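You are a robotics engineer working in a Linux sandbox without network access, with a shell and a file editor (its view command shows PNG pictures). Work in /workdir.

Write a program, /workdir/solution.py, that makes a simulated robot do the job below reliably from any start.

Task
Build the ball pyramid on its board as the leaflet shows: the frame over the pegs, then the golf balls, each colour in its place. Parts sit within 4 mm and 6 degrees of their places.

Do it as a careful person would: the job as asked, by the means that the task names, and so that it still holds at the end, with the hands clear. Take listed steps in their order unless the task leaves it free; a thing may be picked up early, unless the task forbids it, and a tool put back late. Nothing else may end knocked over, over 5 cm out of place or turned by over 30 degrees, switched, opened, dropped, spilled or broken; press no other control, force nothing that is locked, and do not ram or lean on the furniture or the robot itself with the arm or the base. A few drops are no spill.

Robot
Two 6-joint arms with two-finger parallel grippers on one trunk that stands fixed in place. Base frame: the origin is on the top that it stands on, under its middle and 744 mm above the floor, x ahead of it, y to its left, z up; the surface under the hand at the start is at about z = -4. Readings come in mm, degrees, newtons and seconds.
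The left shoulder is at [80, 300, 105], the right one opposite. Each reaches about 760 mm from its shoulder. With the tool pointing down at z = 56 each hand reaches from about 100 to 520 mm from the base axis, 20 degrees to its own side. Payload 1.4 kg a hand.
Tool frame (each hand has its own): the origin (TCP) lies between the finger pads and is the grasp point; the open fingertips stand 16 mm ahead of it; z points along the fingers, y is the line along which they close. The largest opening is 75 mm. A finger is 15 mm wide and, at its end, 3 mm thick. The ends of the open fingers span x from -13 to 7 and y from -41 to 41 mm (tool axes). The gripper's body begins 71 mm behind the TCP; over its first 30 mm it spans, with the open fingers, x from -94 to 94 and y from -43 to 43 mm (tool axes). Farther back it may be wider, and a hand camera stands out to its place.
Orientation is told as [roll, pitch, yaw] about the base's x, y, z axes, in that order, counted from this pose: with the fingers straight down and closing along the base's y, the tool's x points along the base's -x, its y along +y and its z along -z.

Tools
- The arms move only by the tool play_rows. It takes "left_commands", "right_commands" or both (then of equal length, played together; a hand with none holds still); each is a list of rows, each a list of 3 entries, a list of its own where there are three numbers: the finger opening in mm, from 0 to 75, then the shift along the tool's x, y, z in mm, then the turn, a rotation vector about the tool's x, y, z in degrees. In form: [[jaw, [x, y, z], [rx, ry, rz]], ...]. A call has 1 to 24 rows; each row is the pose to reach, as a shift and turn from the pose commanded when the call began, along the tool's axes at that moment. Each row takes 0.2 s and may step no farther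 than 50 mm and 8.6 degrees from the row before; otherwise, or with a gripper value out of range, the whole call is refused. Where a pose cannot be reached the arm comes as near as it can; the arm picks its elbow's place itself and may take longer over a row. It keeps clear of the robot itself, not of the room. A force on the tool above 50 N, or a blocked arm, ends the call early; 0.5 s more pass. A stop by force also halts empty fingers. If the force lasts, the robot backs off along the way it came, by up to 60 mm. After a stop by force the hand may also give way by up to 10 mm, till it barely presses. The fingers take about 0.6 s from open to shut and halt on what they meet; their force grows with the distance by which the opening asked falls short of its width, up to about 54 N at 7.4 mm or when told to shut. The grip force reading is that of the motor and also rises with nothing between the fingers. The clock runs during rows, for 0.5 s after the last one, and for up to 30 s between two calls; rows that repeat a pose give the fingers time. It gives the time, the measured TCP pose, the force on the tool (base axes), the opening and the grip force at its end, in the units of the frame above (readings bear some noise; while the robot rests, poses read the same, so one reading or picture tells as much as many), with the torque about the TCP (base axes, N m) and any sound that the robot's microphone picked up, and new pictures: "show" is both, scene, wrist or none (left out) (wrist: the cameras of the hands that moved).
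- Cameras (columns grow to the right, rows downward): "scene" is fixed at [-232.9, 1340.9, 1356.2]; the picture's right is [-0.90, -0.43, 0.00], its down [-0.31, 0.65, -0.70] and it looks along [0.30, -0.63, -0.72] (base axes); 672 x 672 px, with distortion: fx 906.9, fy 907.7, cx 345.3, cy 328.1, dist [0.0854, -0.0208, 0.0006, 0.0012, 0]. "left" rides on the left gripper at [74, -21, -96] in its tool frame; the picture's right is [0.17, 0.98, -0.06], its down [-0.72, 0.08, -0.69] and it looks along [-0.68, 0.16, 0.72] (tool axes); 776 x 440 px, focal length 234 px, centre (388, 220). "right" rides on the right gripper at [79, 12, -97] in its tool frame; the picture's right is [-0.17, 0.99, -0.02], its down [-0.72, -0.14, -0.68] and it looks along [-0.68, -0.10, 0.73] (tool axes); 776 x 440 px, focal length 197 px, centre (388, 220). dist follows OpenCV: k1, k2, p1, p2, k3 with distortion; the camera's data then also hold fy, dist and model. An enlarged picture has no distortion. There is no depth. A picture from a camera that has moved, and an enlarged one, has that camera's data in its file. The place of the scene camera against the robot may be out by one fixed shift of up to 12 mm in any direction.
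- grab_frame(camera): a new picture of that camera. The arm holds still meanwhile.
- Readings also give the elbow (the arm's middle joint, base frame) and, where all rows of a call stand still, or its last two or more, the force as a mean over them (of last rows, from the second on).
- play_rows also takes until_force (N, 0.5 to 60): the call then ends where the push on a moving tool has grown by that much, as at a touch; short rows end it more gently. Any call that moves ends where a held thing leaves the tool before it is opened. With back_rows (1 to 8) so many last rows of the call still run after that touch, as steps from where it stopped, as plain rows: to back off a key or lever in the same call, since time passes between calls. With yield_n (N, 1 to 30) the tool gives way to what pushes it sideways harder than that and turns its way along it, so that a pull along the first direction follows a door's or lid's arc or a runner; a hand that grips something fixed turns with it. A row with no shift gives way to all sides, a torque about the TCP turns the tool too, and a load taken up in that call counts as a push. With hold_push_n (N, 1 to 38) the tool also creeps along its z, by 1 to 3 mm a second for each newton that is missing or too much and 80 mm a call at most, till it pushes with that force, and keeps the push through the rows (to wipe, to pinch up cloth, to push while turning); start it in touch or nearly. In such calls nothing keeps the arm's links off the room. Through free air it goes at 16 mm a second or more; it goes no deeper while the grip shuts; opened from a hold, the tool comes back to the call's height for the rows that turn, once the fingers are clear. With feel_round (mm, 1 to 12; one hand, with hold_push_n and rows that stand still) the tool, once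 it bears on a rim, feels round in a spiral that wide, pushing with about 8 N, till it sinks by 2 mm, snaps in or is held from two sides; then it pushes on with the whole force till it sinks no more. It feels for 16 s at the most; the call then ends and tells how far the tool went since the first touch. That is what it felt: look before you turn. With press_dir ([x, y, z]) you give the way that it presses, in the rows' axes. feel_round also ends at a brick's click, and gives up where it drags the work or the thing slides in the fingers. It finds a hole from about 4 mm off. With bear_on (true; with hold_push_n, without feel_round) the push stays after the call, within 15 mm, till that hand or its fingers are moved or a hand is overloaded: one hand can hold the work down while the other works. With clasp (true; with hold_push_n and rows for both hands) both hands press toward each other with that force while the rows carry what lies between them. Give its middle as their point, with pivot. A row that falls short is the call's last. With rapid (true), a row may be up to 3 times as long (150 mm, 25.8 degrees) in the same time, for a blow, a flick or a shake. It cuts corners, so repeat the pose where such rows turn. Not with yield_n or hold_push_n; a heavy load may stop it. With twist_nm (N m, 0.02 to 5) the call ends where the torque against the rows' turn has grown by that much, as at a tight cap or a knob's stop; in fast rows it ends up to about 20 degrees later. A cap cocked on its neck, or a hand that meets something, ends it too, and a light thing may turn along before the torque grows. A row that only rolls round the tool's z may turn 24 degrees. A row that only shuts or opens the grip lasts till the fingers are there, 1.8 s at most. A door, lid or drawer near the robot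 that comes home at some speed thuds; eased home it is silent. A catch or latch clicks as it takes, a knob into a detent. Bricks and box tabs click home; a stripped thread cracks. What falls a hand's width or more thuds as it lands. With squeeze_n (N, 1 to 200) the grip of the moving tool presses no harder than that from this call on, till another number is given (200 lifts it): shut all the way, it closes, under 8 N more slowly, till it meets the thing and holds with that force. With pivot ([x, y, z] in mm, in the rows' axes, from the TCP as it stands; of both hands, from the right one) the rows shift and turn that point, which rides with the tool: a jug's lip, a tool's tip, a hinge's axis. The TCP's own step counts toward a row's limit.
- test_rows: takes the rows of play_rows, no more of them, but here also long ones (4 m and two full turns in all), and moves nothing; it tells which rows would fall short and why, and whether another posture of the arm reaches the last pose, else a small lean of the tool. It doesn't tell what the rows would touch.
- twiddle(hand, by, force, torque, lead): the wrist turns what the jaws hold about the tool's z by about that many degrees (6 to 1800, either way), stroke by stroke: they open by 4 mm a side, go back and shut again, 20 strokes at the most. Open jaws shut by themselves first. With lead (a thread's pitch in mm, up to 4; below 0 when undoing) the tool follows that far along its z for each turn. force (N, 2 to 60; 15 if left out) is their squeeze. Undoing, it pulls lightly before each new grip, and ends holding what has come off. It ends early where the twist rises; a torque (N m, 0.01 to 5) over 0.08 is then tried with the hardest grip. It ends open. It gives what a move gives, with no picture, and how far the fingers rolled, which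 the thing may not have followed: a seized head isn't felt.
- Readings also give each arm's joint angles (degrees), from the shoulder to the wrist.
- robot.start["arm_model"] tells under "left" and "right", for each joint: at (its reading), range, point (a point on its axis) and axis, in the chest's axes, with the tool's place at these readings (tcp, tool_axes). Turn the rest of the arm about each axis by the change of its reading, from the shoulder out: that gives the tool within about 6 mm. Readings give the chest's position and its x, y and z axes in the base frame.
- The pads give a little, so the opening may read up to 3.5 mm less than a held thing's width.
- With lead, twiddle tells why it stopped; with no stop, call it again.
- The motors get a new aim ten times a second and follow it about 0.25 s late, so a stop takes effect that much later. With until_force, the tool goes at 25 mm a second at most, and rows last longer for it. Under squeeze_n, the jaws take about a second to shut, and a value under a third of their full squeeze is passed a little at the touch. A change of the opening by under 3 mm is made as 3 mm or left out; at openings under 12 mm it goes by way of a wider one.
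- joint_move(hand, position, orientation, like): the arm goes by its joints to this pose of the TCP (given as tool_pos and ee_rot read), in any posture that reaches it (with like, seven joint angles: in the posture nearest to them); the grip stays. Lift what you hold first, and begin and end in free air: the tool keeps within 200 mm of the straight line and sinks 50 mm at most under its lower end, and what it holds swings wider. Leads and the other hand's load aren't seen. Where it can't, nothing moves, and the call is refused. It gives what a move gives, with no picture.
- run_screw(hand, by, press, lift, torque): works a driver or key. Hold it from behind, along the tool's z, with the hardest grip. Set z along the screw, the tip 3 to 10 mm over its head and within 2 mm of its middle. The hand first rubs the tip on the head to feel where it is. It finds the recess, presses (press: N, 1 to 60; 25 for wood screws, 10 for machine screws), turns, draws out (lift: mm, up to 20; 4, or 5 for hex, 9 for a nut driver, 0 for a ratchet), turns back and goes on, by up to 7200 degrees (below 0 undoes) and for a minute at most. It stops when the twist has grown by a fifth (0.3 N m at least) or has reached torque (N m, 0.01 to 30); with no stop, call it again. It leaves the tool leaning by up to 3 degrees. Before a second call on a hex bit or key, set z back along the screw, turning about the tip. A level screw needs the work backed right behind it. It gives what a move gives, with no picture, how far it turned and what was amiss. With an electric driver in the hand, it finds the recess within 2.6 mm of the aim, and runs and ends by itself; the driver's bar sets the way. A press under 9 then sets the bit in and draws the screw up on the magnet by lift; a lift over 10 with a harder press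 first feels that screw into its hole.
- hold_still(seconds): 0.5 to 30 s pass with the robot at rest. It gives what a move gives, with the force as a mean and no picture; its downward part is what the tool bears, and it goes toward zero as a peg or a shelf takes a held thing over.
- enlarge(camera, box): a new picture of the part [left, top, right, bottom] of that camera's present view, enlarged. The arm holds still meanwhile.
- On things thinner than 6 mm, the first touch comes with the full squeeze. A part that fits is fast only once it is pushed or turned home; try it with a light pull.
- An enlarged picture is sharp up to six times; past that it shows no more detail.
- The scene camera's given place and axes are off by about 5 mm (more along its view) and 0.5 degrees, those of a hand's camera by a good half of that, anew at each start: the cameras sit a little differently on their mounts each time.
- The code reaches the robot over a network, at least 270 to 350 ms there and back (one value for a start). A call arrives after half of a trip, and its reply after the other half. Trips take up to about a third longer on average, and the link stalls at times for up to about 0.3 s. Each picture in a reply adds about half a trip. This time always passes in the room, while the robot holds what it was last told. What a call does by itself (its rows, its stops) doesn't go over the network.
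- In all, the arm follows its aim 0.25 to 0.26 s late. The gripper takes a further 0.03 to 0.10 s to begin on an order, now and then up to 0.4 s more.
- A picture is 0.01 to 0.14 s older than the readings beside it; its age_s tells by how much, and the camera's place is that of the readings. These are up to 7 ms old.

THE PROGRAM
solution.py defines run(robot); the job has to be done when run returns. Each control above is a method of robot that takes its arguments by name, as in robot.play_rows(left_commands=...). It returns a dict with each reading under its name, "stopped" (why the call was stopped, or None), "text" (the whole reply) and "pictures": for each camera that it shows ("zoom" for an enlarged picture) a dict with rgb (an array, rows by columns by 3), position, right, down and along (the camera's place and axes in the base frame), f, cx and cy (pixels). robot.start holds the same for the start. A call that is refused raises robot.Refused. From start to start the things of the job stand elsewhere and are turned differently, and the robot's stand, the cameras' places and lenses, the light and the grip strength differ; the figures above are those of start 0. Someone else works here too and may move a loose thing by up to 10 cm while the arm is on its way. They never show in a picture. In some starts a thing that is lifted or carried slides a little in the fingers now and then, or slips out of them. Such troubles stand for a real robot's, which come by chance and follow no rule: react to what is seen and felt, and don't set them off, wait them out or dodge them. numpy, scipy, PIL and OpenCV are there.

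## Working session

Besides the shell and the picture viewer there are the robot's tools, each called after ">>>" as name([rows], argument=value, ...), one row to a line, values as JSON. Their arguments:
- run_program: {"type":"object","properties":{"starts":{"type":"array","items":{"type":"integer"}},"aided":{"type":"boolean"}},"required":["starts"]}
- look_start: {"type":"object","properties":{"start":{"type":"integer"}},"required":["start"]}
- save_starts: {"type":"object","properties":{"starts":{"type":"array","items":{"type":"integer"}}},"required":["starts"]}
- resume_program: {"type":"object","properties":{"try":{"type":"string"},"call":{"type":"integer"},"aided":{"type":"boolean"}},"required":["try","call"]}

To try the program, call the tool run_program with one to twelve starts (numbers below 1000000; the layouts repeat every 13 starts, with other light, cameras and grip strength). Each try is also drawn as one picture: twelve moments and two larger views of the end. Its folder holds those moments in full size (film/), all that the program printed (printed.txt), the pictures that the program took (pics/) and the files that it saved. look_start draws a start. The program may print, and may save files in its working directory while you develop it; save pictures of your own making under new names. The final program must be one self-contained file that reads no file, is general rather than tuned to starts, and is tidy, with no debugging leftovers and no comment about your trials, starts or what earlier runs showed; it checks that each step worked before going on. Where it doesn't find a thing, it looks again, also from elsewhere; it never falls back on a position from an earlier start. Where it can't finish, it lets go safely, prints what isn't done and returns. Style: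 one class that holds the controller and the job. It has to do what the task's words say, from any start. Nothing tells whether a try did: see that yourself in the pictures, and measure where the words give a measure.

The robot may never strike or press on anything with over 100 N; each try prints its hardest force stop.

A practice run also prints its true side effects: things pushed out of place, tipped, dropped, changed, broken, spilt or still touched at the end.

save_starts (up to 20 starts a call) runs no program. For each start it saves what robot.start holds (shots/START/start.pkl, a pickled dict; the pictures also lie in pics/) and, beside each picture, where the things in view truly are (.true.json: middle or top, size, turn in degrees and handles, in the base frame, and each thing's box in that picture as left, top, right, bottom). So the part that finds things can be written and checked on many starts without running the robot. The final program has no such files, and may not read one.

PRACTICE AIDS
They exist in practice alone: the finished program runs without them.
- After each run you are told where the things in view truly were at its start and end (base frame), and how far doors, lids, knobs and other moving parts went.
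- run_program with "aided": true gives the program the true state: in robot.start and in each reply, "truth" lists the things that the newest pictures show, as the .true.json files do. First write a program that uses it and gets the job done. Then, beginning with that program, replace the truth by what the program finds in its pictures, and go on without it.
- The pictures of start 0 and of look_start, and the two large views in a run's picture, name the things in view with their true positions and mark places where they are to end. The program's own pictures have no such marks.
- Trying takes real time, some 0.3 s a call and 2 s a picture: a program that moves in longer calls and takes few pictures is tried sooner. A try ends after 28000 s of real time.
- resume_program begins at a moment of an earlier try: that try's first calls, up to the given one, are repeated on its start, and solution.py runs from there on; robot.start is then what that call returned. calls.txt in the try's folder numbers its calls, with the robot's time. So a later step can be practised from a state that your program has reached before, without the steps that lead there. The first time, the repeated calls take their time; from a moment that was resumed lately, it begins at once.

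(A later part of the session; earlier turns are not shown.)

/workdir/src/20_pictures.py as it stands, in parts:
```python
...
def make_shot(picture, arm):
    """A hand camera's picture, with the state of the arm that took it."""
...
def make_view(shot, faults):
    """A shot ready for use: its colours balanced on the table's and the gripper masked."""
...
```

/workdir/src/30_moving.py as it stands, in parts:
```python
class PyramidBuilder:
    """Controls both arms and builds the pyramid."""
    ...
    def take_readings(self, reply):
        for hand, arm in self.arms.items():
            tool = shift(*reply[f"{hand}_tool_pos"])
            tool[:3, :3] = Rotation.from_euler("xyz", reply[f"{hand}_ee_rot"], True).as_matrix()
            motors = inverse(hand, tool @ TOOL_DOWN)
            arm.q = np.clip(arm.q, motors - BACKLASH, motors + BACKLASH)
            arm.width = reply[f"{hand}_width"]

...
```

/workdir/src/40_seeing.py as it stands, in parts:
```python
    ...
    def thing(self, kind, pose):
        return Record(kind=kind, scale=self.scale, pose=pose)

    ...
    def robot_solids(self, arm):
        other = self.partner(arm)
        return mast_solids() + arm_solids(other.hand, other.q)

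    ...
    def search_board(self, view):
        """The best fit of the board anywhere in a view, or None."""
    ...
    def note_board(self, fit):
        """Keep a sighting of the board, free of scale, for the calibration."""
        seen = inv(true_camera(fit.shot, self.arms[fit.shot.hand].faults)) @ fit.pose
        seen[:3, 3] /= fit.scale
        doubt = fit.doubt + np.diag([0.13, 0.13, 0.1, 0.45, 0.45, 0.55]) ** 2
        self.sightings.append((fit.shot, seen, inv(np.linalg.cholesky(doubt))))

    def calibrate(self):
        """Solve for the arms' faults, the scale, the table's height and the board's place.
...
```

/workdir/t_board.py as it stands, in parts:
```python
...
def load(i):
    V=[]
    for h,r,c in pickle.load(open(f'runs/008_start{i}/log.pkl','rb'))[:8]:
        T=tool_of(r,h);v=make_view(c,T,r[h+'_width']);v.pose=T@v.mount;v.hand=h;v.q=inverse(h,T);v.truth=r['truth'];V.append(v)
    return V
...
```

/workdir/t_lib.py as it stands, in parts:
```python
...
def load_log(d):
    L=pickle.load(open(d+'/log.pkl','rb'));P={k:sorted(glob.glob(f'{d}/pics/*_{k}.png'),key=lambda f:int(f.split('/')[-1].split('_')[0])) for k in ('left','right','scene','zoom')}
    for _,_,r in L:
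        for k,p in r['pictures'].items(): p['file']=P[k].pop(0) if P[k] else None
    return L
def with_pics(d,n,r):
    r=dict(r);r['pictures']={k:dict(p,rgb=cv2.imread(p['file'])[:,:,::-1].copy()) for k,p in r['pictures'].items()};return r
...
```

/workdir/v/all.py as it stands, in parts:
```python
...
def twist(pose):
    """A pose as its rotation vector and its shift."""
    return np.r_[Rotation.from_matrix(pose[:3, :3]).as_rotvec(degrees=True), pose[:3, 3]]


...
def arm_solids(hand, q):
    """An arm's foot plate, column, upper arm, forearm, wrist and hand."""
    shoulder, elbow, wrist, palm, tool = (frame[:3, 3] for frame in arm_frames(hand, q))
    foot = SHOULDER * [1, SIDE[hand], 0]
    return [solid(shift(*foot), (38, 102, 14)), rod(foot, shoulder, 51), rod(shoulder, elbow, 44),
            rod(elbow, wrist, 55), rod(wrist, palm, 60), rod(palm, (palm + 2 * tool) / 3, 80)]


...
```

```bash
cd /workdir && cat src/50_planning.py
```

```text
    # ------------------------------------------------------------ planning

    def bearing(self, arm, point):
        x, y = point[:2] - SHOULDER[:2] * [1, SIDE[arm.hand]]
        return np.degrees(np.arctan2(y, x))

    def stretch(self, arm, thing):
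        return norm(thing.pose[:2, 3] - SHOULDER[:2] * [1, SIDE[arm.hand]])

    def nearest_arm(self, thing):
        return min(self.arms.values(), key=lambda arm: self.stretch(arm, thing))

    def obstacles(self, arm, but=None):
        """What an arm has to keep clear of while the other one is parked."""
        other = self.partner(arm).hand
        return (solids_of(without(self.scene(), but)) + mast_solids()
                + arm_solids(other, MIRROR[other] * PARKED))

    def clearance(self, arm, q, jaw, solids):
        """The least room round a hand and its forearm, less a margin that grows from the tips.

        An arm that is nearly stretched out has no room either.
        """
        frames = arm_frames(arm.hand, q + joint_error(arm.faults, q))
        shoulder, elbow, wrist, palm, tool = foot_error(arm.hand, arm.faults) @ frames
        camera = apply(arm.lens.mount, corners((-14, 14), (-14, 14), (-32, -4)))
        local = np.vstack([gripper_points(round(jaw)), camera, camera * [0.5, 1, 1] - [0, 0, 15]])
        hand, margin = apply(tool, local), 0.05 * (FINGERTIP - local[:, 2])
        links = np.vstack([np.linspace(elbow[:3, 3], wrist[:3, 3], 5),
                           apply(palm, [(0, 0, 0), (-60, 0, 0)])])
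        gaps = distance(np.vstack([hand, links]), solids) - np.r_[margin, np.full(len(links), 50)]
        own = distance(apply(forward(arm.hand, q), local),
                       guard_solids() + arm_solids(arm.hand, q)[1:3]) - margin
        floor = 3 * (hand[:, 2] - self.table - margin)
        bend = 5 * (FULL_STRETCH - norm((wrist - shoulder)[:3, 3]))
        return min(gaps.min(), own.min(), floor.min(), bend)

    def route(self, arm, goal):
        """Postures that lead to the goal, drawn up and in as far as it takes to pass clear."""
        def room(q):
            gaps = [distance(points, solids).min() - radius
                    for points, radius in map(core, self.carried(arm, q))]
            return min(gaps + [self.clearance(arm, q, max(arm.jaw, arm.width), solids)])

        def drawn_in(q, part):
            return q + part * (PARKED - q) * [0, 1, 1, 1, 1, 0]

        solids, ends = self.obstacles(arm), (arm.aim, goal)
        known = [(self.tool(arm, q)[:3, 3], room(q)) for q in ends]
        routes = []
        for parts in sorted(itertools.product((0, 0.25, 0.55, 1), repeat=2), key=sum):
            knots = [ends[0], *map(drawn_in, ends, parts), goal]
            spare = np.inf
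            for a, b in zip(knots, knots[1:]):
                for q in np.linspace(a, b, 2 + int(abs((b - a) / [1, 1, 1, 2, 2, 3]).max() / 5))[1:]:
                    here = self.tool(arm, q)[:3, 3]
                    need = min(30, *(gap - 4 + 0.15 * norm(here - end) for end, gap in known))
                    spare = min(spare, room(q) - need)
            routes.append((spare, knots[1:]))
            if spare >= 0:
                break
        spare, knots = max(routes, key=lambda route: route[0])
        return knots if spare > -20 else None

    def transfer(self, arm, goal):
        if norm(goal - arm.aim) < 0.01:
            return True
        knots = self.route(arm, goal)
        note('  NO ROUTE', arm.aim, goal) if not knots else None  #DEV
        return bool(knots) and self.move(arm, knots)

    def park(self, arm):
        return self.transfer(arm, MIRROR[arm.hand] * PARKED)

    def travel(self, arm, goal, jaw=None):
        """Park the other arm, then take this one to a posture, and its empty fingers to jaw."""
        arm.jaw = arm.jaw if arm.held or jaw is None else jaw
        return self.park(self.partner(arm)) and self.transfer(arm, goal)

    def turnings(self, arm, thing):
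        """The poses that look like a thing's own, with how awkward each is for the arm."""
        if thing.kind in RAIL_HOLE:
            return [(0, thing.pose), (0, thing.pose @ turn(0, 0, 180))]
        facing = shift(*thing.pose[:3, 3]) @ turn(0, 0, self.bearing(arm, thing.pose[:3, 3]))
        angles = corners((-35, -20, -8, 4, 15, 25, 35, 45, 53, 60), (-22, 0, 22),
                         np.arange(-112.5, 113, 7.5))
        return [(abs(lean - 15) / 15 + abs(aside) / 20 + abs(roll) / 90,
                 facing @ turn(0, -lean, 0) @ turn(aside, 0, 0) @ turn(0, 0, roll))
                for lean, aside, roll in angles]

    def grips(self, kind):
        """The poses in the tool's frame in which a thing may be held, with their drawbacks."""
        if kind in BALL_COLOURS:
            return [(0, shift(0, 0, 6) @ TOOL_DOWN)]
        grips = []
        for lean, along in corners((-25, -12, 0, 12, 25, 38), (-25, 0, 15, 28, 42)):
            tips = gripper_points(0) @ turn(0, -lean, 0)[2, :3]
            tool = shift(-along * self.scale, 0, tips.max() + 3.5 - self.scale * RAIL_HIGH / 2)
            grips.append((abs(lean + 3) / 12 + abs(along - 28) / 12,
                          inv(tool @ turn(0, -lean, 0) @ TOOL_DOWN)))
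        return sorted(grips, key=lambda grip: grip[0])

    def approach(self, arm, tool):
        """The postures from a tool pose straight up, then back along the fingers."""
        return [self.posture(arm, shift(0, 0, up) @ tool @ shift(0, 0, -back))
                for up, back in ((0, 0), (12, 0), (RISE, 0), (RISE + 5, 20), (RISE + 10, 40))]

    def reach(self, arm, thing, grip, solids, placing, former=None):
        """The best way for an arm to take or leave a thing in its pose with this grip, or None.

        It keeps close to a former way, and shuns those that have failed.
        """
        width = 2 * core(thing)[1]
        drops = (0, 2, 4, 7) if placing else (0,)
        jaws = ((0, width + 12), (0.5, width + 6)) if placing else ((0, width + 16), (3, width + 8))
        turnings = [(awkward, pose @ inv(grip)) for awkward, pose in self.turnings(arm, thing)]
        if former:
            turnings = [(apart(former.tool, tool)[0] / 4, tool) for _, tool in turnings]
        options = [(awkward + narrow + drop / 2, shift(0, 0, drop) @ tool, jaw)
                   for awkward, tool in turnings for drop in drops for narrow, jaw in jaws]
        nearby = [part for part in solids if distance(thing.pose[:3, 3], [part]) < 90]
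        best = Record(cost=np.inf)
        for cost, tool, jaw in sorted(options, key=lambda option: option[0]):
            if cost >= best.cost:
                break
            if joint_room(self.posture(arm, tool)) < 1:
                continue
            hand = apply(tool, gripper_points(round(jaw)))
            cost += 4 * (not on_grid(self.bare, hand[hand[:, 2] < self.table + TRAY_HIGH]).all())
            cost += sum(5 * np.exp(-norm(apart(failed, tool) / 30) ** 2) for failed in self.mishaps)
            room = distance(hand, nearby).min()
            if room < 0 or cost + ROOM - room >= best.cost:
                continue
            postures = self.approach(arm, tool)
            slack = min(map(joint_room, postures))
            points, radius = core(moved(thing, self.tool(arm, postures[3]) @ grip))
            room = min(ROOM, slack, distance(points, nearby).min() - radius)
            for q in postures:
                if room > 0 and cost + ROOM - room < best.cost:
                    room = min(room, self.clearance(arm, q, jaw, solids))
            if room > 0 and cost + ROOM - room < best.cost:
                best = Record(cost=cost + ROOM - room, tool=tool, jaw=jaw, hover=postures[-1])
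        return best if best.cost < np.inf else None

    def plan(self, thing, goals, limit):
        """The best arm and grip to carry a thing to one of the goals, or None within the limit."""
        best = Record(cost=limit)
        for arm in self.arms.values():
            solids = self.obstacles(arm, thing)
            within = [goal for goal in goals
                      if max(self.stretch(arm, thing), self.stretch(arm, goal)) < 730]
            for cost, grip in self.grips(thing.kind):
                taking = within and cost < best.cost and self.reach(arm, thing, grip, solids, False)
                for goal in within if taking else ():
                    leaving = self.reach(arm, goal, grip, solids, True)
                    if leaving and cost + taking.cost + leaving.cost < best.cost:
                        best = Record(cost=cost + taking.cost + leaving.cost, arm=arm, grip=grip,
                                      thing=thing, goal=goal)
        return best if best.cost < limit else None

    def free_spots(self, thing, near):
        """A thing as it would lie at some bare places of the table, the nearest to a point first."""
        ball = thing.kind in BALL_COLOURS
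        room = CELL * cv2.distanceTransform(np.pad(np.uint8(self.bare), 1), cv2.DIST_L2, 3)
        middles = grid_at(self.table + self.scale * (BALL if ball else RAIL_HIGH / 2))[::8, ::8]
        solids, spots = solids_of(without(self.scene(), thing)), []
        for middle in sorted(middles.reshape(-1, 3), key=lambda middle: norm(middle[:2] - near)):
            for yaw in (0,) if ball else (0, 30, -30, 60, -60, 90):
                spot = moved(thing, shift(*middle) @ turn(0, 0, yaw))
                points, radius = core(spot)
                if (on_grid(room[1:-1, 1:-1], points).min() > radius + 20
                        and distance(points, solids + solids_of(spots)).min() > radius + 25):
                    spots.append(spot)
            if len(spots) >= 5:
                break
        return spots
```

```bash
cd /workdir && cat src/60_job.py; cat dev.py x3.py t_lib.py ed.py n.sh
```

```text
    # ------------------------------------------------------------ checking

    def locate_board(self, view):
        """Correct the board's pose from a view that shows a part of it."""
        level = untwist(twist(self.board.pose) * [0, 0, 1, 1, 1, 0])
        level[2, 3] = self.table + self.scale * BOARD_HIGH
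        group = [moved(thing, level @ inv(self.board.pose) @ thing.pose) for thing in self.pyramid()]
        fit = self.fit(view, group, self.loose, (0.05, 0.05, 2, 5, 5, 0.5), 7, 3)
        note('  board', twist(inv(self.board.pose) @ fit.pose), 'sup %.2f' % fit.support, fit.shown)  #DEV
        if fit.support > 0.6 and fit.shown > 60:
            self.board = fit
        return self.board is fit

    def ball_sits(self, view, step):
        """Whether a step's ball is in its place, or None if the view can't tell."""
        ball = self.seated(step)
        fit = self.confirm(view, ball)
        if fit:
            return norm((fit.pose - ball.pose)[:3, 3] * [1, 1, 0.5]) < 6
        shades = self.shades(view, ball, step.kind, self.pyramid(but=step))
        return False if len(shades) > 15 and shades.mean() < 0.2 else None

    def rail_sits(self, view, step):
        """Whether a step's rail is right down on its pegs, or None if the view can't tell.

        A rail that hangs on the pegs is listed as loose.
        """
        rail, fits = self.seated(step), []
        if parallax(rail, view) < 0.45:
            return None
        for first, second in corners((0, 8, 15), (0, 8, 15)):
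            slope = np.degrees((first - second) / 2 / RAIL_HOLE[step.kind])
            guess = moved(rail, rail.pose @ shift(0, 0, (first + second) / 2) @ turn(0, slope, 0))
            fits.append(self.fit(view, [guess], self.pyramid(but=step),
                                 (0.05, 0.3, 0.1, 0.5, 0.2, 0.3), 2.5))
        fit = max(fits, key=lambda fit: fit.overall)
        note('  rail', step.kind, 'par %.2f' % parallax(rail, view), fits[0].shown, np.array([f.overall for f in fits]), truth_off(rail))  #DEV
        sits = fits[0].overall > max(0.65, fit.overall - 0.04)
        if not sits and fit.overall > 0.75:
            self.enter(fit)
        return sits

    def judge(self, view, steps):
        for step in steps:
            sits = (self.ball_sits if step.kind in BALL_COLOURS else self.rail_sits)(view, step)
            note('  JUDGED', step.kind, sits) if sits is not None and sits != step.done else None  #DEV
            step.done = step.done if sits is None else sits
            if step.done:
                self.loose = [thing for thing in self.loose
                              if overlap(thing, self.seated(step)) < 0.4]

    def inspect(self):
        """Look the board over from two places.  False if it wasn't seen where it stood."""
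        arm, seen = self.nearest_arm(self.board), False
        last = self.pyramid()[-1].kind
        if last in BALL_COLOURS:
            steps = [step for step in self.steps if step.kind in BALL_COLOURS]
            postures = self.viewpoints(arm, self.board.pose, 2)
        else:
            steps = [step for step in self.steps if step.kind in RAIL_HOLE][2 * (last == "light"):]
            lookouts = self.lookouts(arm, self.board.pose)
            postures = [max(lookouts, key=functools.partial(parallax, self.seated(step))).q
                        for step in steps[:2] if lookouts]
        for view in self.tour(arm, postures):
            if self.locate_board(view):
                seen = True
                self.judge(view, steps)
                self.observe(view)
        return seen

    def search(self):
        """Look the whole table over again."""
        note('SEARCH')  #DEV
        shots = self.survey()
        if not any(map(self.locate_board, self.views(shots))):
            fits = filter(None, map(self.search_board, self.views(shots)))
            self.board = max(fits, key=lambda fit: fit.support * fit.shown, default=self.board)
        self.inspect()
        for view in self.views(shots):
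            self.observe(view)
        note(' found', ''.join(sorted(t.kind[0] for t in self.loose)))  #DEV

    # ------------------------------------------------------------ picking and placing

    def holds(self, arm):
        """Whether the fingers are still kept apart by the thing that they took."""
        if arm.held and not -6 < arm.width - 2 * core(arm.held)[1] < 3:
            note('  LOST', arm.width, self.tool(arm)[:3, 3])  #DEV
            arm.held = None
        return arm.held is not None

    def shun(self, way):
        """Note that a way has failed."""
        self.mishaps.append(way.tool)
        return False

    def withdraw(self, arm):
        return self.move(arm, self.approach(arm, self.tool(arm))[1:], pace=0.5)

    def pick(self, arm, thing, grip):
        """Look at a thing from close by, grip it and lift it."""
        way = None
        for looks in range(4):
            way = self.reach(arm, thing, grip, self.obstacles(arm, thing), False, way)
            if way and looks and abs(way.hover - arm.aim).max() < 9:
                break
            if not way:
                return False
            if looks == 3 or not self.travel(arm, way.hover, way.jaw):
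                return self.shun(way)
            view = self.look(arm)
            was = thing.pose  #DEV
            self.observe(view)
            note('  hover', thing.kind, 'seen', thing.shot is view.shot, thing.pose[:3, 3], 'moved', (thing.pose - was)[:3, 3], 'sup %.2f' % thing.support, thing.shown, 'truth', truth_off(thing))  #DEV
            if thing.shot is not view.shot:
                self.loose = without(self.loose, thing)
                return self.shun(way)
        arm.jaw = way.jaw
        if self.glide(arm, shift(0, 0, RISE) @ way.tool, 3) < 7:
            fit = self.fit(self.look(arm), [thing], without(self.scene(), thing),
                           (0.05, 0.05, 0.3, 2, 2, 1), 8, 4)
            note('  rise', (fit.pose - thing.pose)[:3, 3], 'sup %.2f %.2f' % (fit.support, fit.overall), fit.shown)  #DEV
            tool = fit.pose @ inv(thing.pose) @ way.tool
            if fit.overall > 0.6 and self.glide(arm, tool, 2) < 5:
                self.set_jaw(arm, 0)
                arm.held = moved(thing, grip)
                note('  width', arm.width, round(2 * core(thing)[1], 1), (self.tool(arm) - tool)[:3, 3])  #DEV
                if self.holds(arm):
                    self.loose = without(self.loose, thing)
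                else:
                    self.set_jaw(arm, way.jaw)
        self.withdraw(arm)
        return self.holds(arm) or self.shun(way)

    def measure_load(self, arm, view):
        """Correct the pose of the held thing, which may have slid in the fingers."""
        view.load = []
        ball = arm.held.kind in BALL_COLOURS
        spread = (0.1, 0.1, 0.1, 3, 1, 3) if ball else (0.1, 1, 0.5, 8, 1, 0.7)
        fits = [self.fit(view, self.carried(arm), [], spread, reach, 3) for reach in (5, 10, 20)]
        fit = max(fits, key=lambda fit: fit.support)
        note('  load', twist(inv(arm.held.pose) @ inv(self.tool(arm)) @ fit.pose), np.array([f.support for f in fits]), fit.shown)  #DEV
        if fit.support > 0.5:
            arm.held.pose = inv(self.tool(arm)) @ fit.pose
        view.load = self.carried(arm)
        return fit.support > 0.5

    def take_aim(self, arm):
        """Measure the held part and the board in one picture."""
        view = self.look(arm)
        return self.holds(arm) and self.measure_load(arm, view) and self.locate_board(view)

    def seat_rail(self, arm, seat):
        """Lower a rail over its pegs and let it go.  False if it missed them.

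        The laps clear each other where the rails lie outwards, so a finger strokes it that way.
        """
        def press(offsets):
            tools = [seat @ shift(along, outwards * out, -2) @ to_tool for along, out in offsets]
            self.move(arm, [self.posture(arm, tool) for tool in tools], pace=0.08)

        to_tool = inv(arm.held.pose)
        outwards = np.sign(seat[:3, 1] @ (seat - self.board.pose)[:3, 3])
        self.glide(arm, seat @ shift(0, 0, 5) @ to_tool, 3)
        note('  engaged', round((self.carried(arm)[0].pose - seat)[2, 3], 1))  #DEV
        if not self.holds(arm) or (self.carried(arm)[0].pose - seat)[2, 3] > 13 * self.scale:
            return False
        press([(0, 3.5)])
        note('  seat', twist(inv(seat) @ self.carried(arm)[0].pose), 'F', LOG.last[arm.hand + '_force'])  #DEV
        self.release(arm, self.scale * RAIL_WIDE + 6)
        press([(0, 6), (5, 6), (-5, 6), (0, 0)])
        return True

    def release(self, arm, jaw):
        self.set_jaw(arm, jaw)
        arm.held = None

    def set_down(self, arm, step, way):
        """Line the held part up over its place, lower it and let it go.  False if that failed."""
        on_board = inv(self.board.pose) @ way.tool @ arm.held.pose
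        for _ in range(4):
            above = shift(0, 0, RISE) @ self.board.pose @ on_board
            if self.glide(arm, above @ inv(arm.held.pose), 1.3) > 7 or not self.take_aim(arm):
                return False
            seat = self.board.pose @ on_board
            off = norm(misplacement(self.carried(arm)[0], seat)[:, :2], axis=1).max()
            note('  off', *misplacement(self.carried(arm)[0], seat))  #DEV
            if off < 2:
                break
        if step.kind in RAIL_HOLE:
            seat[2, 3] = self.seated(step).pose[2, 3]
            return self.seat_rail(arm, seat)
        if self.glide(arm, seat @ inv(arm.held.pose), 2.5) < 9 and self.holds(arm):
            self.release(arm, way.jaw)
            return True
        return False

    def place(self, arm, step):
        """Set the held part into its place on the board, and see whether it sits."""
        way = None
        for looks in range(4):
            way = self.reach(arm, self.seated(step), arm.held.pose, self.obstacles(arm), True, way)
            if way and looks and abs(way.hover - arm.aim).max() < 9:
                break
            if not way:
                return False
            if looks == 3 or not (self.travel(arm, way.hover) and self.take_aim(arm)):
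                return self.shun(way)
        note('  way %.1f' % way.cost, way.hover, 'drop %.0f' % (way.tool @ arm.held.pose - self.seated(step).pose)[2, 3])  #DEV
        step.done = self.set_down(arm, step, way)
        self.withdraw(arm)
        view = self.look(arm)
        if step.done and self.locate_board(view):
            self.judge(view, [step])
            self.observe(view)
        note('  placed', step.done, 'truth', truth_off(self.seated(step)))  #DEV
        return step.done or self.shun(way)

    def lay_down(self, arm, spots):
        """Lay the held thing on the table, at the first of these spots that the arm can reach."""
        for spot in spots:
            way = self.holds(arm) and self.reach(arm, spot, arm.held.pose, self.obstacles(arm), True)
            if way and self.travel(arm, way.hover):
                self.observe(self.look(arm))
                points, radius = core(spot)
                if distance(points, solids_of(self.scene())).min() > radius + 15:
                    if all(self.glide(arm, shift(0, 0, up) @ way.tool, 3) < 7 for up in (RISE, -1.5)):
                        self.release(arm, way.jaw)
                    self.withdraw(arm)
                    self.observe(self.look(arm))

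    # ------------------------------------------------------------ the job

    def open_steps(self):
        """The steps that come next: those of one kind, but the middle ball on its own."""
        undone = [step for step in self.steps if not step.done]
        if undone and not undone[0].seat[:2, 3].any():
            return undone[:1]
        return [step for step in undone if step.kind == undone[0].kind]

    def next_move(self):
        """A plan to seat a part or, failing that, to bring one within reach or out of the way."""
        def remoteness(thing):
            return norm((thing.pose - self.board.pose)[:2, 3])

        def gap(thing, others):
            points, radius = core(thing)
            return distance(points, solids_of(without(others, thing))).min() - radius

        seats = [self.seated(step) for step in self.open_steps()]
        parts = sorted((thing for thing in self.loose if thing.kind == seats[0].kind),
                       key=lambda thing: (remoteness(thing) > 120, -remoteness(thing)))
        blockers = [thing for thing in self.loose if gap(thing, seats + parts) < 8]
        builder = self.nearest_arm(self.board)
        for limit in (EASY, np.inf):
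            for part in parts:
                free = [seat for seat in seats if gap(seat, without(self.loose, part)) > -2]
                plan = self.plan(part, free, limit)
                if plan:
                    return plan
            awkward = [part for part in parts if self.stretch(builder, part) > 520]
            for thing in awkward if limit == EASY else blockers + parts:
                plan = self.plan(thing, self.free_spots(thing, HANDOVER), np.inf)
                if plan:
                    return plan
        return None

    def advance(self):
        """Make one move.  True if it has put a part in its place."""
        plan = self.next_move()
        note('STEP', plan and (plan.thing.kind, plan.arm.hand, plan.thing.pose[:3, 3], plan.goal.pose[:3, 3], round(float(plan.cost), 1)))  #DEV
        if not plan:
            self.search()
            return False
        arm, step = plan.arm, getattr(plan.goal, "step", None)
        if not self.pick(arm, plan.thing, plan.grip):
            note(' PICK FAILED')  #DEV
            return False
        if not step:
            self.lay_down(arm, [plan.goal])
        elif self.place(arm, step):
            if step.kind in RAIL_HOLE and self.open_steps()[0].kind != step.kind:
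                self.inspect()
            return step.done
        note(' PLACE FAILED') if step else None  #DEV
        self.let_go(arm)
        if step and not self.inspect():
            self.search()
        return False

    def let_go(self, arm):
        if self.holds(arm):
            self.lay_down(arm, self.free_spots(arm.held, self.tool(arm)[:2, 3]))

    def build(self):
        """Work until the pyramid stands, or until it no longer grows."""
        if not any(self.learn_scene() for _ in SURVEY_OFFSETS):
            return
        most, setbacks = 0, 0
        while setbacks < PATIENCE and self.open_steps():
            if self.advance() and not self.open_steps() and not self.inspect():
                self.search()
            count = sum(step.done for step in self.steps)
            most, setbacks = (count, 0) if count > most else (most, setbacks + 1)

    def finish(self):
        """Put down what is held, draw the hands back and say what is left to do."""
        for arm in self.arms.values():
            self.let_go(arm)
            self.park(arm)
        left = [step.kind + (" rail" if step.kind in RAIL_HOLE else " ball")
                for step in self.steps if not step.done]
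        print("Not in place: " + ", ".join(left) if left else "The pyramid is built.")




import pickle, time, traceback
np.set_printoptions(precision=2, suppress=True, linewidth=200)
class Logger:
    def __init__(s, robot):
        s.r = robot; s.start = robot.start; s.Refused = robot.Refused; s.log = [('start', {}, s.strip(robot.start))]; s.last = robot.start
    def strip(s, r):
        r = dict(r); r['pictures'] = {k: {a: b for a, b in p.items() if a != 'rgb'} for k, p in (r.get('pictures') or {}).items()}; return r
    def __getattr__(s, name):
        def call(**kw):
            r = getattr(s.r, name)(**kw); s.log.append((name, kw, s.strip(r))); s.last = r; return r
        return call
LOG = None
def note(*a):
    with open('notes.txt', 'a') as f: print('[%d %.0fs]' % (len(LOG.log) - 1, LOG.last.get('time', 0)), *a, file=f)
def run(robot):
    global LOG
    LOG = Logger(robot)
    try:
        main(LOG)
    except Exception:
        print(traceback.format_exc()[-900:]); note(traceback.format_exc())
    finally:
        pickle.dump(LOG.log, open('log.pkl', 'wb'))
def truth_off(t):
    T = [np.array(x['centre']) - t.pose[:3, 3] for x in LOG.last.get('truth') or [] if t.kind in x['name']]
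    return min(T, key=norm).round(1) if T else None
def main(robot):
    b = PyramidBuilder(robot)
    b.build()
    b.finish()
import glob
open('v/all.py','w').write(''.join(open(f).read() for f in sorted(glob.glob('src/*.py'))))
exec(compile(''.join(open(f).read() for f in sorted(glob.glob('src/*.py'))),'v/all.py','exec'))
def note(*a): pass
def truth_off(t): return None
import collections
LOG=Record(last=collections.defaultdict(int))
import pickle,time,sys,json
np.set_printoptions(precision=2,suppress=True,linewidth=200)
SC=[0.999,0.98,0.954,0.961,1.077,1.029,0.949,1.045,1.007,0.989,0.94,0.931,0.984]
def truth(i):
    T={}
    for k in (i%13,i%13+13):
      for f in glob.glob(f'shots/{k}/pics/*.true.json'):
        for t in json.load(open(f))['things']: T[(t['name'],tuple(t['centre']))]=t
    return list(T.values())
def load8(i):
    b=PyramidBuilder(Record(start=pickle.load(open(f'shots/{i}/start.pkl','rb'))));V=[]
    for h,r,c in pickle.load(open(f'runs/008_start{i}/log.pkl','rb'))[:8]:
        b.take_readings(r);V.append(b.view_of(b.arms[h],c))
    return b,V
def load8c(i):
    b,V=load8(i);b.scale,b.table,P,F=pickle.load(open('v/cal8.pkl','rb'))[i];b.board=b.thing('board',P)
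    for h in F:b.arms[h].faults=F[h]
    for v in V:v.pose=true_camera(v,F[v.hand])
    return b,V
def truth_things(i,b):
    T=truth(i);tb=[t for t in T if 'board' in t['name']][0];s=SC[i%13]
    B=shift(*tb['centre'][:2],tb['foot_top_z'][0]+20*s)@turn(0,0,tb['yaw'])@shift(0,11*s,0);W=b.board.pose@inv(B)
    return [Record(kind=t['name'].split()[0],pose=W@shift(*t['centre'])@turn(0,0,t['yaw'] or 0)) for t in T if 'board' not in t['name']]
def draw(b,v,things,zoom=1,text=None):
    im=np.uint8(np.clip(cv2.cvtColor(v.lab,cv2.COLOR_Lab2BGR)*255,0,255));im=cv2.resize(im,None,fx=zoom,fy=zoom,interpolation=cv2.INTER_CUBIC)
    for t in things:
        E=outline(t,v.pose[:3,3])[:,:3];ok=b.in_sight(v,E,things)
        for p in (project(v,E[ok])+.5)*zoom: cv2.circle(im,(int(p[0]),int(p[1])),0 if zoom<2 else 1,(255,255,0) if t.kind!='white' else (0,0,255),-1)
        if hasattr(t,'label'): p=project(v,t.pose[:3,3])*zoom;cv2.putText(im,t.label,(int(p[0])+8,int(p[1])),0,.4,(0,255,255),1)
    if text: cv2.putText(im,text,(4,14),0,.5,(0,255,255),1)
    return im
def sheet(ims,cols,name='v/a.png'):
    ims=list(ims)+[ims[0]*0]*(-len(ims)%cols);cv2.imwrite(name,np.vstack([np.hstack(ims[i:i+cols]) for i in range(0,len(ims),cols)]))
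def load_log(d):
    L=pickle.load(open(d+'/log.pkl','rb'));P={k:sorted(glob.glob(f'{d}/pics/*_{k}.png'),key=lambda f:int(f.split('/')[-1].split('_')[0])) for k in ('left','right','scene','zoom')}
    for _,_,r in L:
        for k,p in r['pictures'].items(): p['file']=P[k].pop(0) if P[k] else None
    return L
def with_pics(d,n,r):
    r=dict(r);r['pictures']={k:dict(p,rgb=cv2.imread(p['file'])[:,:,::-1].copy()) for k,p in r['pictures'].items()};return r
def load_run(d,upto=9999):
    L=load_log(d);b=PyramidBuilder(Record(start=with_pics(d,0,L[0][2])));V=[]
    for n,(name,kw,r) in enumerate(L[:upto]):
        if n and r['pictures']:
            b.take_readings(r)
            for h,c in with_pics(d,n,r)['pictures'].items():
                v=b.view_of(b.arms[h],c);v.n=n;V.append(v)
    return b,V
def load9(i):
    b,V=load_run(f'runs/009_start{i}');b.scale,b.table,P,F,_=pickle.load(open('v/cal9.pkl','rb'))[i];b.board=b.thing('board',P)
    for h in F:b.arms[h].faults=F[h]
    for v in V:v.pose=true_camera(v,F[v.hand])
    return b,V
def angles(b,arm,tool):
    z=turn(0,0,-b.bearing(arm,tool[:3,3]))@tool
    return '%3.0f %3.0f %4.0f'%(np.degrees(np.arcsin(z[0,2])),np.degrees(np.arcsin(z[1,2])),b.posture(arm,tool)[5])
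def pic(d,n,box=None,zoom=1):
    L=load_log(d);im=cv2.imread(list(L[n][2]['pictures'].values())[0]['file'])
    if box: im=im[box[1]:box[3],box[0]:box[2]]
    im=cv2.resize(im,None,fx=zoom,fy=zoom,interpolation=cv2.INTER_CUBIC);cv2.putText(im,f'{d[5:]} {n}',(4,14),0,.5,(0,255,255),1);return im
class Replay:
    """Feeds a logged run back to the program; raises StopIteration at call `upto`."""
    class Refused(Exception): pass
    def __init__(s,d,upto=9999):
        s.d=d;s.L=load_log(d);s.start=with_pics(d,0,s.L[0][2]);s.n=0;s.upto=upto
    def play_rows(s,**kw):
        s.n+=1
        if s.n>s.upto or s.n>=len(s.L): raise StopIteration
        return with_pics(s.d,s.n,s.L[s.n][2])
def load_cal(d):
    """Builder calibrated from the first 20 views of a run (cached), and all views by call number."""
    import os
    b,V=load_run(d);f=d+'/cal.pkl'
    if not os.path.exists(f):
        b.board=b.thing('board',np.eye(4));F=[(v,x) for v in V[:20] for x in sorted(b.search_board(v),key=lambda x:-x.support)[:1]]
        b.board=max((x for _,x in F),key=lambda x:(x.support-.8)*x.shown)
        for v,x in F:
            if norm(twist(inv(b.board.pose)@x.pose)*[5,5,5,1,1,1])<120:b.note_board(v,x)
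        b.calibrate();pickle.dump((b.scale,b.table,b.board.pose,{h:a.faults for h,a in b.arms.items()}),open(f,'wb'))
    b.scale,b.table,P,F=pickle.load(open(f,'rb'));b.board=b.thing('board',P)
    for h in F:b.arms[h].faults=F[h]
    for v in V:v.pose=true_camera(v,F[v.hand])
    return b,{v.n:v for v in V}
import re,glob
def sub(a,b):
    F=[f for f in sorted(glob.glob('src/*.py')) if a in open(f).read()]
    assert len(F)==1 and open(F[0]).read().count(a)==1,(F,a)
    s=open(F[0]).read();open(F[0],'w').write(s.replace(a,b))
def redef(name,text):
    """Replace a function or method by name."""
    for f in sorted(glob.glob('src/*.py')):
        s=open(f).read();m=re.search(r'^( *)def %s\(.*\n(?:\n*\1 .*\n)*'%name,s,re.M)
        if m: open(f,'w').write(s[:m.start()]+text+s[m.end()+(0 if text else 1):]);return
    assert 0,name
#!/bin/sh
# n.sh run_dir first last : notes between two calls, without the routine lines
awk -v a=$2 -v b=$3 '/^\[[0-9]+ [0-9]+s\]/{n=substr($1,2)+0; if(n>=a&&n<=b)print}' runs/$1/notes.txt | grep -v "${4:-glide\|  board\|  rail}" | sed 's/array(//g;s/np.float64//g;s/  */ /g' | cut -c1-170
```

```bash
cd /workdir && python - <<'EOF'
import re
s=open('t_lib.py').read()
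s=s.replace("def load8(i):","""def _view_of(b,arm,c):
    shot=make_shot(c,arm);shot.robot=b.robot_solids(arm)+arm_solids(arm.hand,arm.q)[:3];shot.load=[]
    return make_view(shot,arm.faults)
PyramidBuilder.view_of=_view_of
def load8(i):""")
i=s.index("def load_cal(d):")
s=s[:i]+'''class Views:
    """Lazy views of a logged run, by call number."""
    def __init__(s,d):
        s.d=d;s.L=load_log(d);s.b=b=PyramidBuilder(Record(start=with_pics(d,0,s.L[0][2])));s.shots={}
        for n,(name,kw,r) in enumerate(s.L):
            if n:
                b.take_readings(r)
                for h,c in r['pictures'].items():
                    if c['file'] and h in b.arms:
                        arm=b.arms[h];shot=make_shot(dict(c,rgb=None),arm);shot.file=c['file'];shot.n=n
                        shot.robot=b.robot_solids(arm)+arm_solids(arm.hand,arm.q)[:3];shot.load=[];s.shots[n]=shot
        s.calls=sorted(s.shots)
    def shot(s,n):
        return Record(**{**vars(s.shots[n]),'rgb':cv2.imread(s.shots[n].file)[:,:,::-1].copy()})
    def __getitem__(s,n):
        shot=s.shot(n);return make_view(shot,s.b.arms[shot.hand].faults)
    def truth(s,n,name=''):
        return [t for t in s.L[n][2].get('truth') or [] if name in t['name']]
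def load_cal(d):
    """Builder calibrated as in the run (cached), and all views by call number."""
    import os
    V=Views(d);b=V.b;f=d+'/cal.pkl'
    if not os.path.exists(f):
        b.board=b.thing('board',np.eye(4));F=list(filter(None,(b.search_board(V[n]) for n in V.calls[:20])))
        b.board=max(F,key=lambda x:(x.support-.8)*x.shown)
        for x in F:
            if norm(twist(inv(b.board.pose)@x.pose)*[5,5,5,1,1,1])<120:b.note_board(x)
        b.calibrate();pickle.dump((b.scale,b.table,b.board.pose,{h:a.faults for h,a in b.arms.items()}),open(f,'wb'))
    b.scale,b.table,P,F=pickle.load(open(f,'rb'));b.board=b.thing('board',P)
    for h in F:b.arms[h].faults=F[h]
    return b,V
'''
open('t_lib.py','w').write(s)
s=open('dev.py').read()
s+='''_learn = PyramidBuilder.learn_scene
def _learn_and_save(b):
    ok = _learn(b)
    if ok: pickle.dump((b.scale, b.table, b.board.pose, {h: a.faults for h, a in b.arms.items()}), open('cal.pkl', 'wb'))
    return ok
PyramidBuilder.learn_scene = _learn_and_save
'''
open('dev.py','w').write(s)
EOF
ls runs | tail -25; ls runs/013_start44 | head; du -sh runs; df -h . | tail -1; nproc; free -m
cat > v/t1.py <<'EOF'
from t_lib import *
t=time.time();b,V=load_cal('runs/013_start44');print(time.time()-t,len(V.calls),b.scale,b.table)
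print(V.calls)
print(V.truth(V.calls[30],'rail'))
EOF
PYTHONPATH=. python v/t1.py; ./n.sh 013_start44 0 400
```

```text
009_start8
009_start9
010_start10
010_start13
010_start17
010_start9
011_start26
011_start27
011_start28
011_start29
011_start35
011_start36
012_start1
012_start2
012_start3
013_start39
013_start40
013_start41
013_start43
013_start44
013_start45
013_start46
013_start47
013_start50
013_start51
calls.txt
film
film.png
log.pkl
notes.txt
pics
printed.txt
solution.py
1.7G	runs
/dev/vda        252G  3.2G   79G   4% /
2
               total        used        free      shared  buff/cache   available
Mem:            3987         334        3683          13         186        3652
Swap:              0           0           0
[49 155s] STEP ('dark', 'left', [330.35, 496.15, 4.79]), [250.32, 210.78, 27. ]), 1.8)
[51 190s] hover dark seen True [330.59 497.45 4.55] moved [ 0.24 1.31 -0.24] sup 0.93 219 truth [-0.6 -2.5 -0.6]
[53 195s] rise [-0.06 -0.44 0.08] sup 0.94 0.96 212
[57 202s] width 19.7 20.6 [-0.13 1.5 0.48]
[60 208s] load [ 0.02 0.04 -0.78 1.09 -1.24 0.02] [0.91 0.91 0.91] 108
[60 208s] way 1.7 [-23.61 -8.87 114.3 76.42 -1.4 8.52] drop 2
[64 214s] load [0.02 0.1 0.39 0.28 0.94 0.52] [0.84 0.84 0.84] 108
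[64 214s] off [-0.81 -0.4 26.83] [-0.74 -0.07 25.71]
[65 216s] engaged 8.2
[66 218s] seat [-0.27 -0.02 0.28 0.27 -0.76 0.69] F [1.1, -0.3, 2.9]
[70 226s] placed True truth [-0. -1.2 -0.3]
[70 226s] STEP ('dark', 'left', [306.17, 452.44, 4.67]), [285.83, 391.55, 27.48]), 1.8)
[72 232s] hover dark seen True [306.52 452.09 4.72] moved [ 0.35 -0.35 0.05] sup 0.93 219 truth [-0.5 -2.1 -0.7]
[74 236s] rise [-0.14 0.2 -0.02] sup 0.94 0.97 212
[76 240s] width 19.6 20.6 [0.2 0.64 0.66]
[79 245s] load [ 0.03 -0.11 -0.59 0.85 -1.49 -0.28] [0.85 0.85 0.85] 108
[79 245s] way 1.3 [ 19.55 -1.53 107.65 75.98 -0.7 -34.89] drop 2
[82 250s] load [ 0.02 -0.05 0.07 -0.65 0.49 0.13] [0.85 0.85 0.85] 108
[82 250s] off [-0.7 -1.06 26.23] [-0.67 -0.9 26.53]
[83 252s] engaged 6.8
[84 254s] seat [-0.12 0.08 -0.24 -0.15 0.75 1.16] F [0.6, -1.2, 2.7]
[88 261s] placed True truth [-0.7 -0.7 -0.8]
[92 277s] STEP ('light', 'left', [253.38, 48.01, 5.07]), [351.45, 283.8 , 27.12]), 1.8)
[94 283s] hover light seen True [252.36 46.91 4.58] moved [-1.02 -1.1 -0.5 ] sup 0.92 175 truth [ 0.6 0.1 -0.6]
[96 287s] rise [ 0.41 -0.1 -0.45] sup 0.72 0.92 210
[100 294s] width 19.7 20.6 [ 0.39 0.69 -0.74]
[102 298s] STOPPED stopped in row 7 (left hand): the held thing left the tool; the commanded pose is now the measured one time: 298.2
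[102 298s] PLACE FAILED
[102 298s] LOST 0.0 [293.24 160.89 101.23]
[106 312s] STEP ('light', 'left', [301.87, 110.39, 4.46]), [352.36, 283.68, 27.15]), 1.8)
[108 317s] hover light seen False [301.87 110.39 4.46] moved [0. 0. 0.] sup 0.89 148 truth [ 0.1 -0.4 -0.5]
[108 317s] PICK FAILED
[108 317s] STEP None
[108 317s] SEARCH
[131 382s] found looooopwwwyyyy
[131 382s] STEP ('light', 'left', [301.95, 109.75, 4.87]), [352.25, 283.38, 26.89]), 6.0)
[133 394s] hover light seen False [301.95 109.75 4.87] moved [0. 0. 0.] sup 0.82 168 truth [ 0.1 0.2 -0.9]
[133 394s] PICK FAILED
[133 394s] STEP None
[133 394s] SEARCH
[157 470s] found loooooopwwwwwyyyyy
[157 470s] STEP ('light', 'left', [302.69, 111.56, 5.1 ]), [351.91, 283.21, 27.27]), 7.3)
[159 484s] hover light seen True [301.08 110.55 4.97] moved [-1.61 -1.01 -0.13] sup 0.74 197 truth [ 0.9 -0.5 -1. ]
[161 488s] rise [ 1.24 0.94 -0.83] sup 0.60 0.66 210
[163 493s] PICK FAILED
[163 493s] STEP ('light', 'left', [301.08, 110.55, 4.97]), [184.82, 316.62, 27.17]), 9.0)
[165 497s] hover light seen True [300.18 110.47 5.04] moved [-0.9 -0.08 0.07] sup 1.00 163 truth [-0.2 -1.5 -1. ]
[167 501s] rise [ 0.28 -0.17 -0.26] sup 0.81 0.92 157
[169 505s] width 19.6 20.6 [-1.27 0.17 -0.08]
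[172 512s] load [ 0.02 -0.64 -0.15 0.04 0.52 -0.78] [0.69 0.69 0.69] 81
[172 512s] way 1.3 [ 30.54 -22.38 123.96 80.81 -1.06 44.13] drop 2
[176 519s] load [ 0.04 0.25 -0.01 1.27 -0.67 -0.32] [0.71 0.71 0.71] 83
[176 519s] off [-0.59 0.47 26.18] [-0.81 0.5 23.92]
[177 521s] engaged 13.9
[179 524s] placed False truth [ 0.2 1.7 88.4]
[179 524s] PLACE FAILED
[190 552s] STEP ('light', 'left', [276.75, 54.08, 5.25]), [352.24, 284.89, 27.25]), 1.9)
[192 558s] hover light seen False [276.75 54.08 5.25] moved [0. 0. 0.] sup 0.92 118 truth [ 6.3 -3.1 -1.3]
[192 558s] PICK FAILED
[192 558s] STEP ('light', 'left', [168.35, 479.68, 5.67]), [352.24, 284.89, 27.25]), 1.8)
[194 565s] hover light seen True [167.86 480.19 5.95] moved [-0.49 0.5 0.28] sup 0.90 211 truth [ 0.1 -1.2 -2. ]
[196 569s] rise [ 0.31 -0.04 -0.12] sup 0.83 0.93 210
[198 573s] width 19.6 20.6 [-0.83 0.25 -0.61]
[201 580s] load [ 0.03 -0.23 -0.51 0.55 -0.47 -0.32] [0.66 0.69 0.69] 98
[201 580s] way 1.2 [-0.48 6.76 98.98 76.2 -1.29 75.1 ] drop 2
[205 586s] load [ 0.02 0.05 0.12 0.22 0.37 -0.08] [0.89 0.89 0.89] 98
[205 586s] off [-1.61 0.31 24.53] [-2.68 0.52 24.56]
[207 589s] load [0.02 0.04 0.09 0.31 0.14 0.04] [0.95 0.95 0.95] 96
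[207 589s] off [ 0.62 -0.26 27.93] [ 1.13 -0.36 27.43]
[208 591s] engaged 10.1
[209 593s] seat [ 0.2 0.09 0.02 0.21 -0.29 0.63] F [-0.1, -0.8, -0.1]
[213 601s] placed True truth [-1.2 -1.6 -0.8]
[213 601s] STEP None
[213 601s] SEARCH
[237 670s] found ooooopwwwwyyyyy
[237 670s] STEP None
[237 670s] SEARCH
[262 752s] found looooopwwwwyyyyy
[262 752s] STEP ('light', 'right', [282.8 , 51.55, 4.72]), [186.28, 317.9 , 28.07]), 6.4)
[265 770s] hover light seen True [277.11 53.06 5.19] moved [-5.69 1.5 0.46] sup 0.54 205 truth [ 5.9 -2.1 -1.2]
[268 776s] rise [1.38 0.01 0.53] sup 0.49 0.76 210
[271 781s] width 19.7 20.6 [ 0.36 0.41 -0.26]
[274 789s] load [-0.01 0.8 0.11 4.06 1.36 -1.2 ] [0.42 0.44 0.59] 104
[274 789s] way 1.2 [79.14 42.74 54.04 40.94 1.61 -1.3 ] drop 2
[276 792s] load [-0.02 1.95 -0.42 -7.64 0.38 2.05] [0.55 0.56 0.56] 104
[276 792s] off [-2.75 -7.55 34.6 ] [-2.26 -7.76 28.44]
[280 798s] load [ 0.01 -0.87 -0.64 2.14 -1.38 0.22] [0.58 0.58 0.56] 90
[280 798s] off [-3.05 3.25 22.65] [-2.89 3.2 25.08]
[282 801s] load [-0. 0.32 -0.28 -1.43 0.18 0.79] [0.62 0.61 0.62] 91
[282 801s] off [-1.66 -1.57 27.94] [-0.21 -1.87 27.56]
[286 807s] load [-0. -0.2 -0.16 -0.4 0.02 0.49] [0.58 0.56 0.56] 90
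[286 807s] off [-0.36 -0.38 24.87] [ 0.16 -0.48 24.66]
[287 809s] engaged 22.7
[289 812s] placed False truth [ -6.2 -17.4 79.2]
[289 812s] PLACE FAILED
[296 839s] STEP None
[296 839s] SEARCH
[321 912s] found ooooopwwwyyyyy
[321 912s] STEP None
[321 912s] SEARCH
[346 993s] found oooooopwwwwwyyyyy
[346 993s] STEP None
[346 993s] SEARCH
[371 1069s] found ooooopwwwwyyyyy
[371 1069s] STEP None
[371 1069s] SEARCH
[391 1134s] STOPPED stopped in row 18 (right hand): the held thing left the tool; the commanded pose is now the measured one time: 1133.5
[395 1144s] found ooooopwwwwwyyyyy
[395 1144s] STEP None
[395 1144s] SEARCHTraceback (most recent call last):
  File "/workdir/v/t1.py", line 1, in <module>
    from t_lib import *
  File "/workdir/t_lib.py", line 3, in <module>
    exec(compile(''.join(open(f).read() for f in sorted(glob.glob('src/*.py'))),'v/all.py','exec'))
    ~~~~^^^^^^^^^^^^^^^^^^^^^^^^^^^^^^^^^^^^^^^^^^^^^^^^^^^^^^^^^^^^^^^^^^^^^^^^^^^^^^^^^^^^^^^^^^^
  File "v/all.py", line 14, in <module>
    import cv2
ModuleNotFoundError: No module named 'cv2'
```

```bash
cd /workdir && echo $PYTHONPATH; cat > py <<'EOF'
#!/bin/sh
cd /workdir; PYTHONPATH=/workdir:$PYTHONPATH exec python "$@"
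EOF
chmod +x py; ./py v/t1.py; cat t_mv.py
```

```text
17.103296518325806 195 1.029872911776919 -3.3226023288491335
[4, 6, 8, 10, 14, 16, 18, 20, 23, 25, 27, 29, 31, 33, 36, 38, 40, 43, 46, 49, 51, 53, 60, 64, 70, 72, 74, 79, 82, 88, 90, 92, 94, 96, 104, 106, 108, 110, 112, 114, 116, 120, 122, 124, 126, 129, 131, 133, 136, 138, 140, 142, 146, 148, 150, 152, 155, 157, 159, 161, 165, 167, 172, 176, 179, 181, 186, 188, 190, 192, 194, 196, 201, 205, 207, 213, 216, 218, 220, 222, 226, 228, 230, 232, 235, 237, 240, 242, 244, 246, 250, 252, 254, 256, 259, 262, 265, 268, 274, 276, 280, 282, 286, 289, 293, 296, 299, 301, 303, 305, 309, 311, 313, 315, 318, 321, 324, 326, 328, 330, 334, 336, 338, 340, 343, 346, 349, 351, 353, 355, 359, 361, 363, 365, 368, 371, 374, 376, 378, 380, 384, 386, 388, 390, 395, 397, 399, 401, 403, 407, 409, 411, 413, 416, 419, 422, 424, 426, 428, 432, 434, 436, 438, 441, 444, 447, 449, 451, 453, 457, 459, 461, 463, 466, 468, 470, 472, 474, 476, 480, 482, 484, 486, 489, 491, 494, 496, 498, 500, 504, 506, 508, 510, 513, 515]
[{'name': 'dark rail', 'centre': [286.0, 392.0, 27.0], 'size': [191.0, 21.0, 16.0], 'yaw': -11.0, 'tilt': 0, 'foot_top_z': [19.0, 35.0]}, {'name': 'light rail', 'centre': [300.0, 106.0, 4.0], 'size': [206.0, 21.0, 17.0], 'yaw': -25.0, 'tilt': 0, 'foot_top_z': [-4.0, 13.0]}, {'name': 'dark rail', 'centre': [250.0, 209.0, 27.0], 'size': [191.0, 21.0, 16.0], 'yaw': -11.0, 'tilt': 0, 'foot_top_z': [19.0, 35.0]}, {'name': 'light rail', 'centre': [253.0, 47.0, 4.0], 'size': [206.0, 21.0, 17.0], 'yaw': -5.0, 'tilt': 0, 'foot_top_z': [-4.0, 13.0]}]
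"""Print what the truth says of things, call by call: t_mv.py dir name first last"""
from t_lib import *
L=load_log(sys.argv[1])
for n in range(int(sys.argv[3]),min(len(L),int(sys.argv[4])+1)):
    r=L[n][2];h='left' if 'left_commands' in L[n][1] else 'right'
    print(n,round(r['time']),h,np.round(r[h+'_tool_pos']),r[h+'_width'],np.round(r[h+'_force']),[(x['centre'],x['yaw']) for x in r.get('truth') or [] if sys.argv[2] in x['name']] if r['pictures'] else '',r.get('sound') or '')
```

```bash
cd /workdir && for d in runs/011_* runs/013_*; do echo "== $d: $(grep -c STEP $d/notes.txt) steps, $(tail -1 $d/notes.txt | cut -c1-30)"; grep -h "left the tool\|LOST\|FAILED\|JUDGED" $d/notes.txt | cut -c1-90 | head -8; done
```

```text
== runs/011_start26: 16 steps, [199 482s]  PICK FAILED
[140 389s]  PICK FAILED
[144 397s]  PICK FAILED
[148 406s]  PICK FAILED
[155 419s]  PICK FAILED
[159 426s]  PICK FAILED
[167 438s]  PICK FAILED
[175 449s]  PICK FAILED
[183 460s]  PICK FAILED
== runs/011_start27: 33 steps, [462 1243s]  PICK FAILED
[68 223s]  PICK FAILED
[123 369s]  PICK FAILED
[167 492s]  PICK FAILED
[418 1111s]  PICK FAILED
[422 1123s]  PICK FAILED
[426 1136s]  PICK FAILED
[430 1148s]  PICK FAILED
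[434 1160s]  PICK FAILED
== runs/011_start28: 22 steps, [312 905s]  PICK FAILED
[86 261s]   JUDGED dark False
[176 541s]   JUDGED dark True
[271 780s]  PICK FAILED
[273 787s]  PICK FAILED
[277 800s]  PICK FAILED
[279 806s]  PICK FAILED
[286 823s]  PICK FAILED
[290 836s]  PICK FAILED
== runs/011_start29: 25 steps, [333 894s]  PICK FAILED
[125 353s]   JUDGED dark False
[147 414s]   JUDGED dark True
[289 754s]  PICK FAILED
[293 766s]  PICK FAILED
[297 779s]  PICK FAILED
[301 792s]  PICK FAILED
[305 804s]  PICK FAILED
[309 817s]  PICK FAILED
== runs/011_start35: 31 steps, [526 1467s]  PICK FAILED
[88 280s]   JUDGED dark False
[112 350s]   JUDGED dark True
[319 874s]  PLACE FAILED
[352 958s]  PICK FAILED
[437 1183s]  PICK FAILED
[464 1267s]  PICK FAILED
[466 1276s]  PICK FAILED
[468 1283s]  PICK FAILED
== runs/011_start36: 17 steps, [219 558s]  PICK FAILED
[161 425s]  PICK FAILED
[166 437s]  PICK FAILED
[171 448s]  PICK FAILED
[176 460s]  PICK FAILED
[181 472s]  PICK FAILED
[187 485s]  PICK FAILED
[193 498s]  PICK FAILED
[198 510s]  PICK FAILED
== runs/013_start39: 26 steps, [480 1279s]   board [-0.09  0.
[52 191s]  PICK FAILED
[54 195s]  PICK FAILED
[126 352s]   STOPPED stopped in row 6 (left hand): the held thing left the tool; the comma
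[126 352s]   LOST 0.0 [315.12  -0.81  88.23]
[126 352s]  PICK FAILED
[175 487s]  PICK FAILED
[188 514s]  PLACE FAILED
[207 566s]  PICK FAILED
== runs/013_start40: 16 steps, [433 1307s]    glide [1.94 6.1
[52 185s]  PICK FAILED
[55 198s]  PICK FAILED
[73 239s]  PLACE FAILED
[117 340s]  PLACE FAILED
== runs/013_start41: 23 steps, [489 1309s]   board [ 0.12 -0.
[105 300s]  PLACE FAILED
[152 410s]  PLACE FAILED
[242 637s]  PICK FAILED
[310 822s]  PLACE FAILED
[438 1168s]  PLACE FAILED
== runs/013_start43: 18 steps, [373 900s]   board [ 0.08 -0.1
== runs/013_start44: 23 steps, [517 1523s]   LOST 0.0 [ 155.1
[102 298s]   STOPPED stopped in row 7 (left hand): the held thing left the tool; the comma
[102 298s]  PLACE FAILED
[102 298s]   LOST 0.0 [293.24 160.89 101.23]
[108 317s]  PICK FAILED
[133 394s]  PICK FAILED
[163 493s]  PICK FAILED
[179 524s]  PLACE FAILED
[192 558s]  PICK FAILED
== runs/013_start45: 19 steps, [407 997s]   board [-0.02  0.0
[250 613s]  PLACE FAILED
== runs/013_start46: 19 steps, [420 1137s]   board [ 0.09  0.
[215 628s]  PICK FAILED
== runs/013_start47: 18 steps, [371 930s]   board [ 0.03  0.0
== runs/013_start50: 6 steps, [143 398s]   rail light par 1.
[97 290s]  PICK FAILED
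[99 294s]  PICK FAILED
== runs/013_start51: 23 steps, [413 1065s]   board [ 0.16  0.
[71 220s]  PICK FAILED
[73 223s]  PICK FAILED
[265 668s]  PICK FAILED
[283 718s]  PICK FAILED
```

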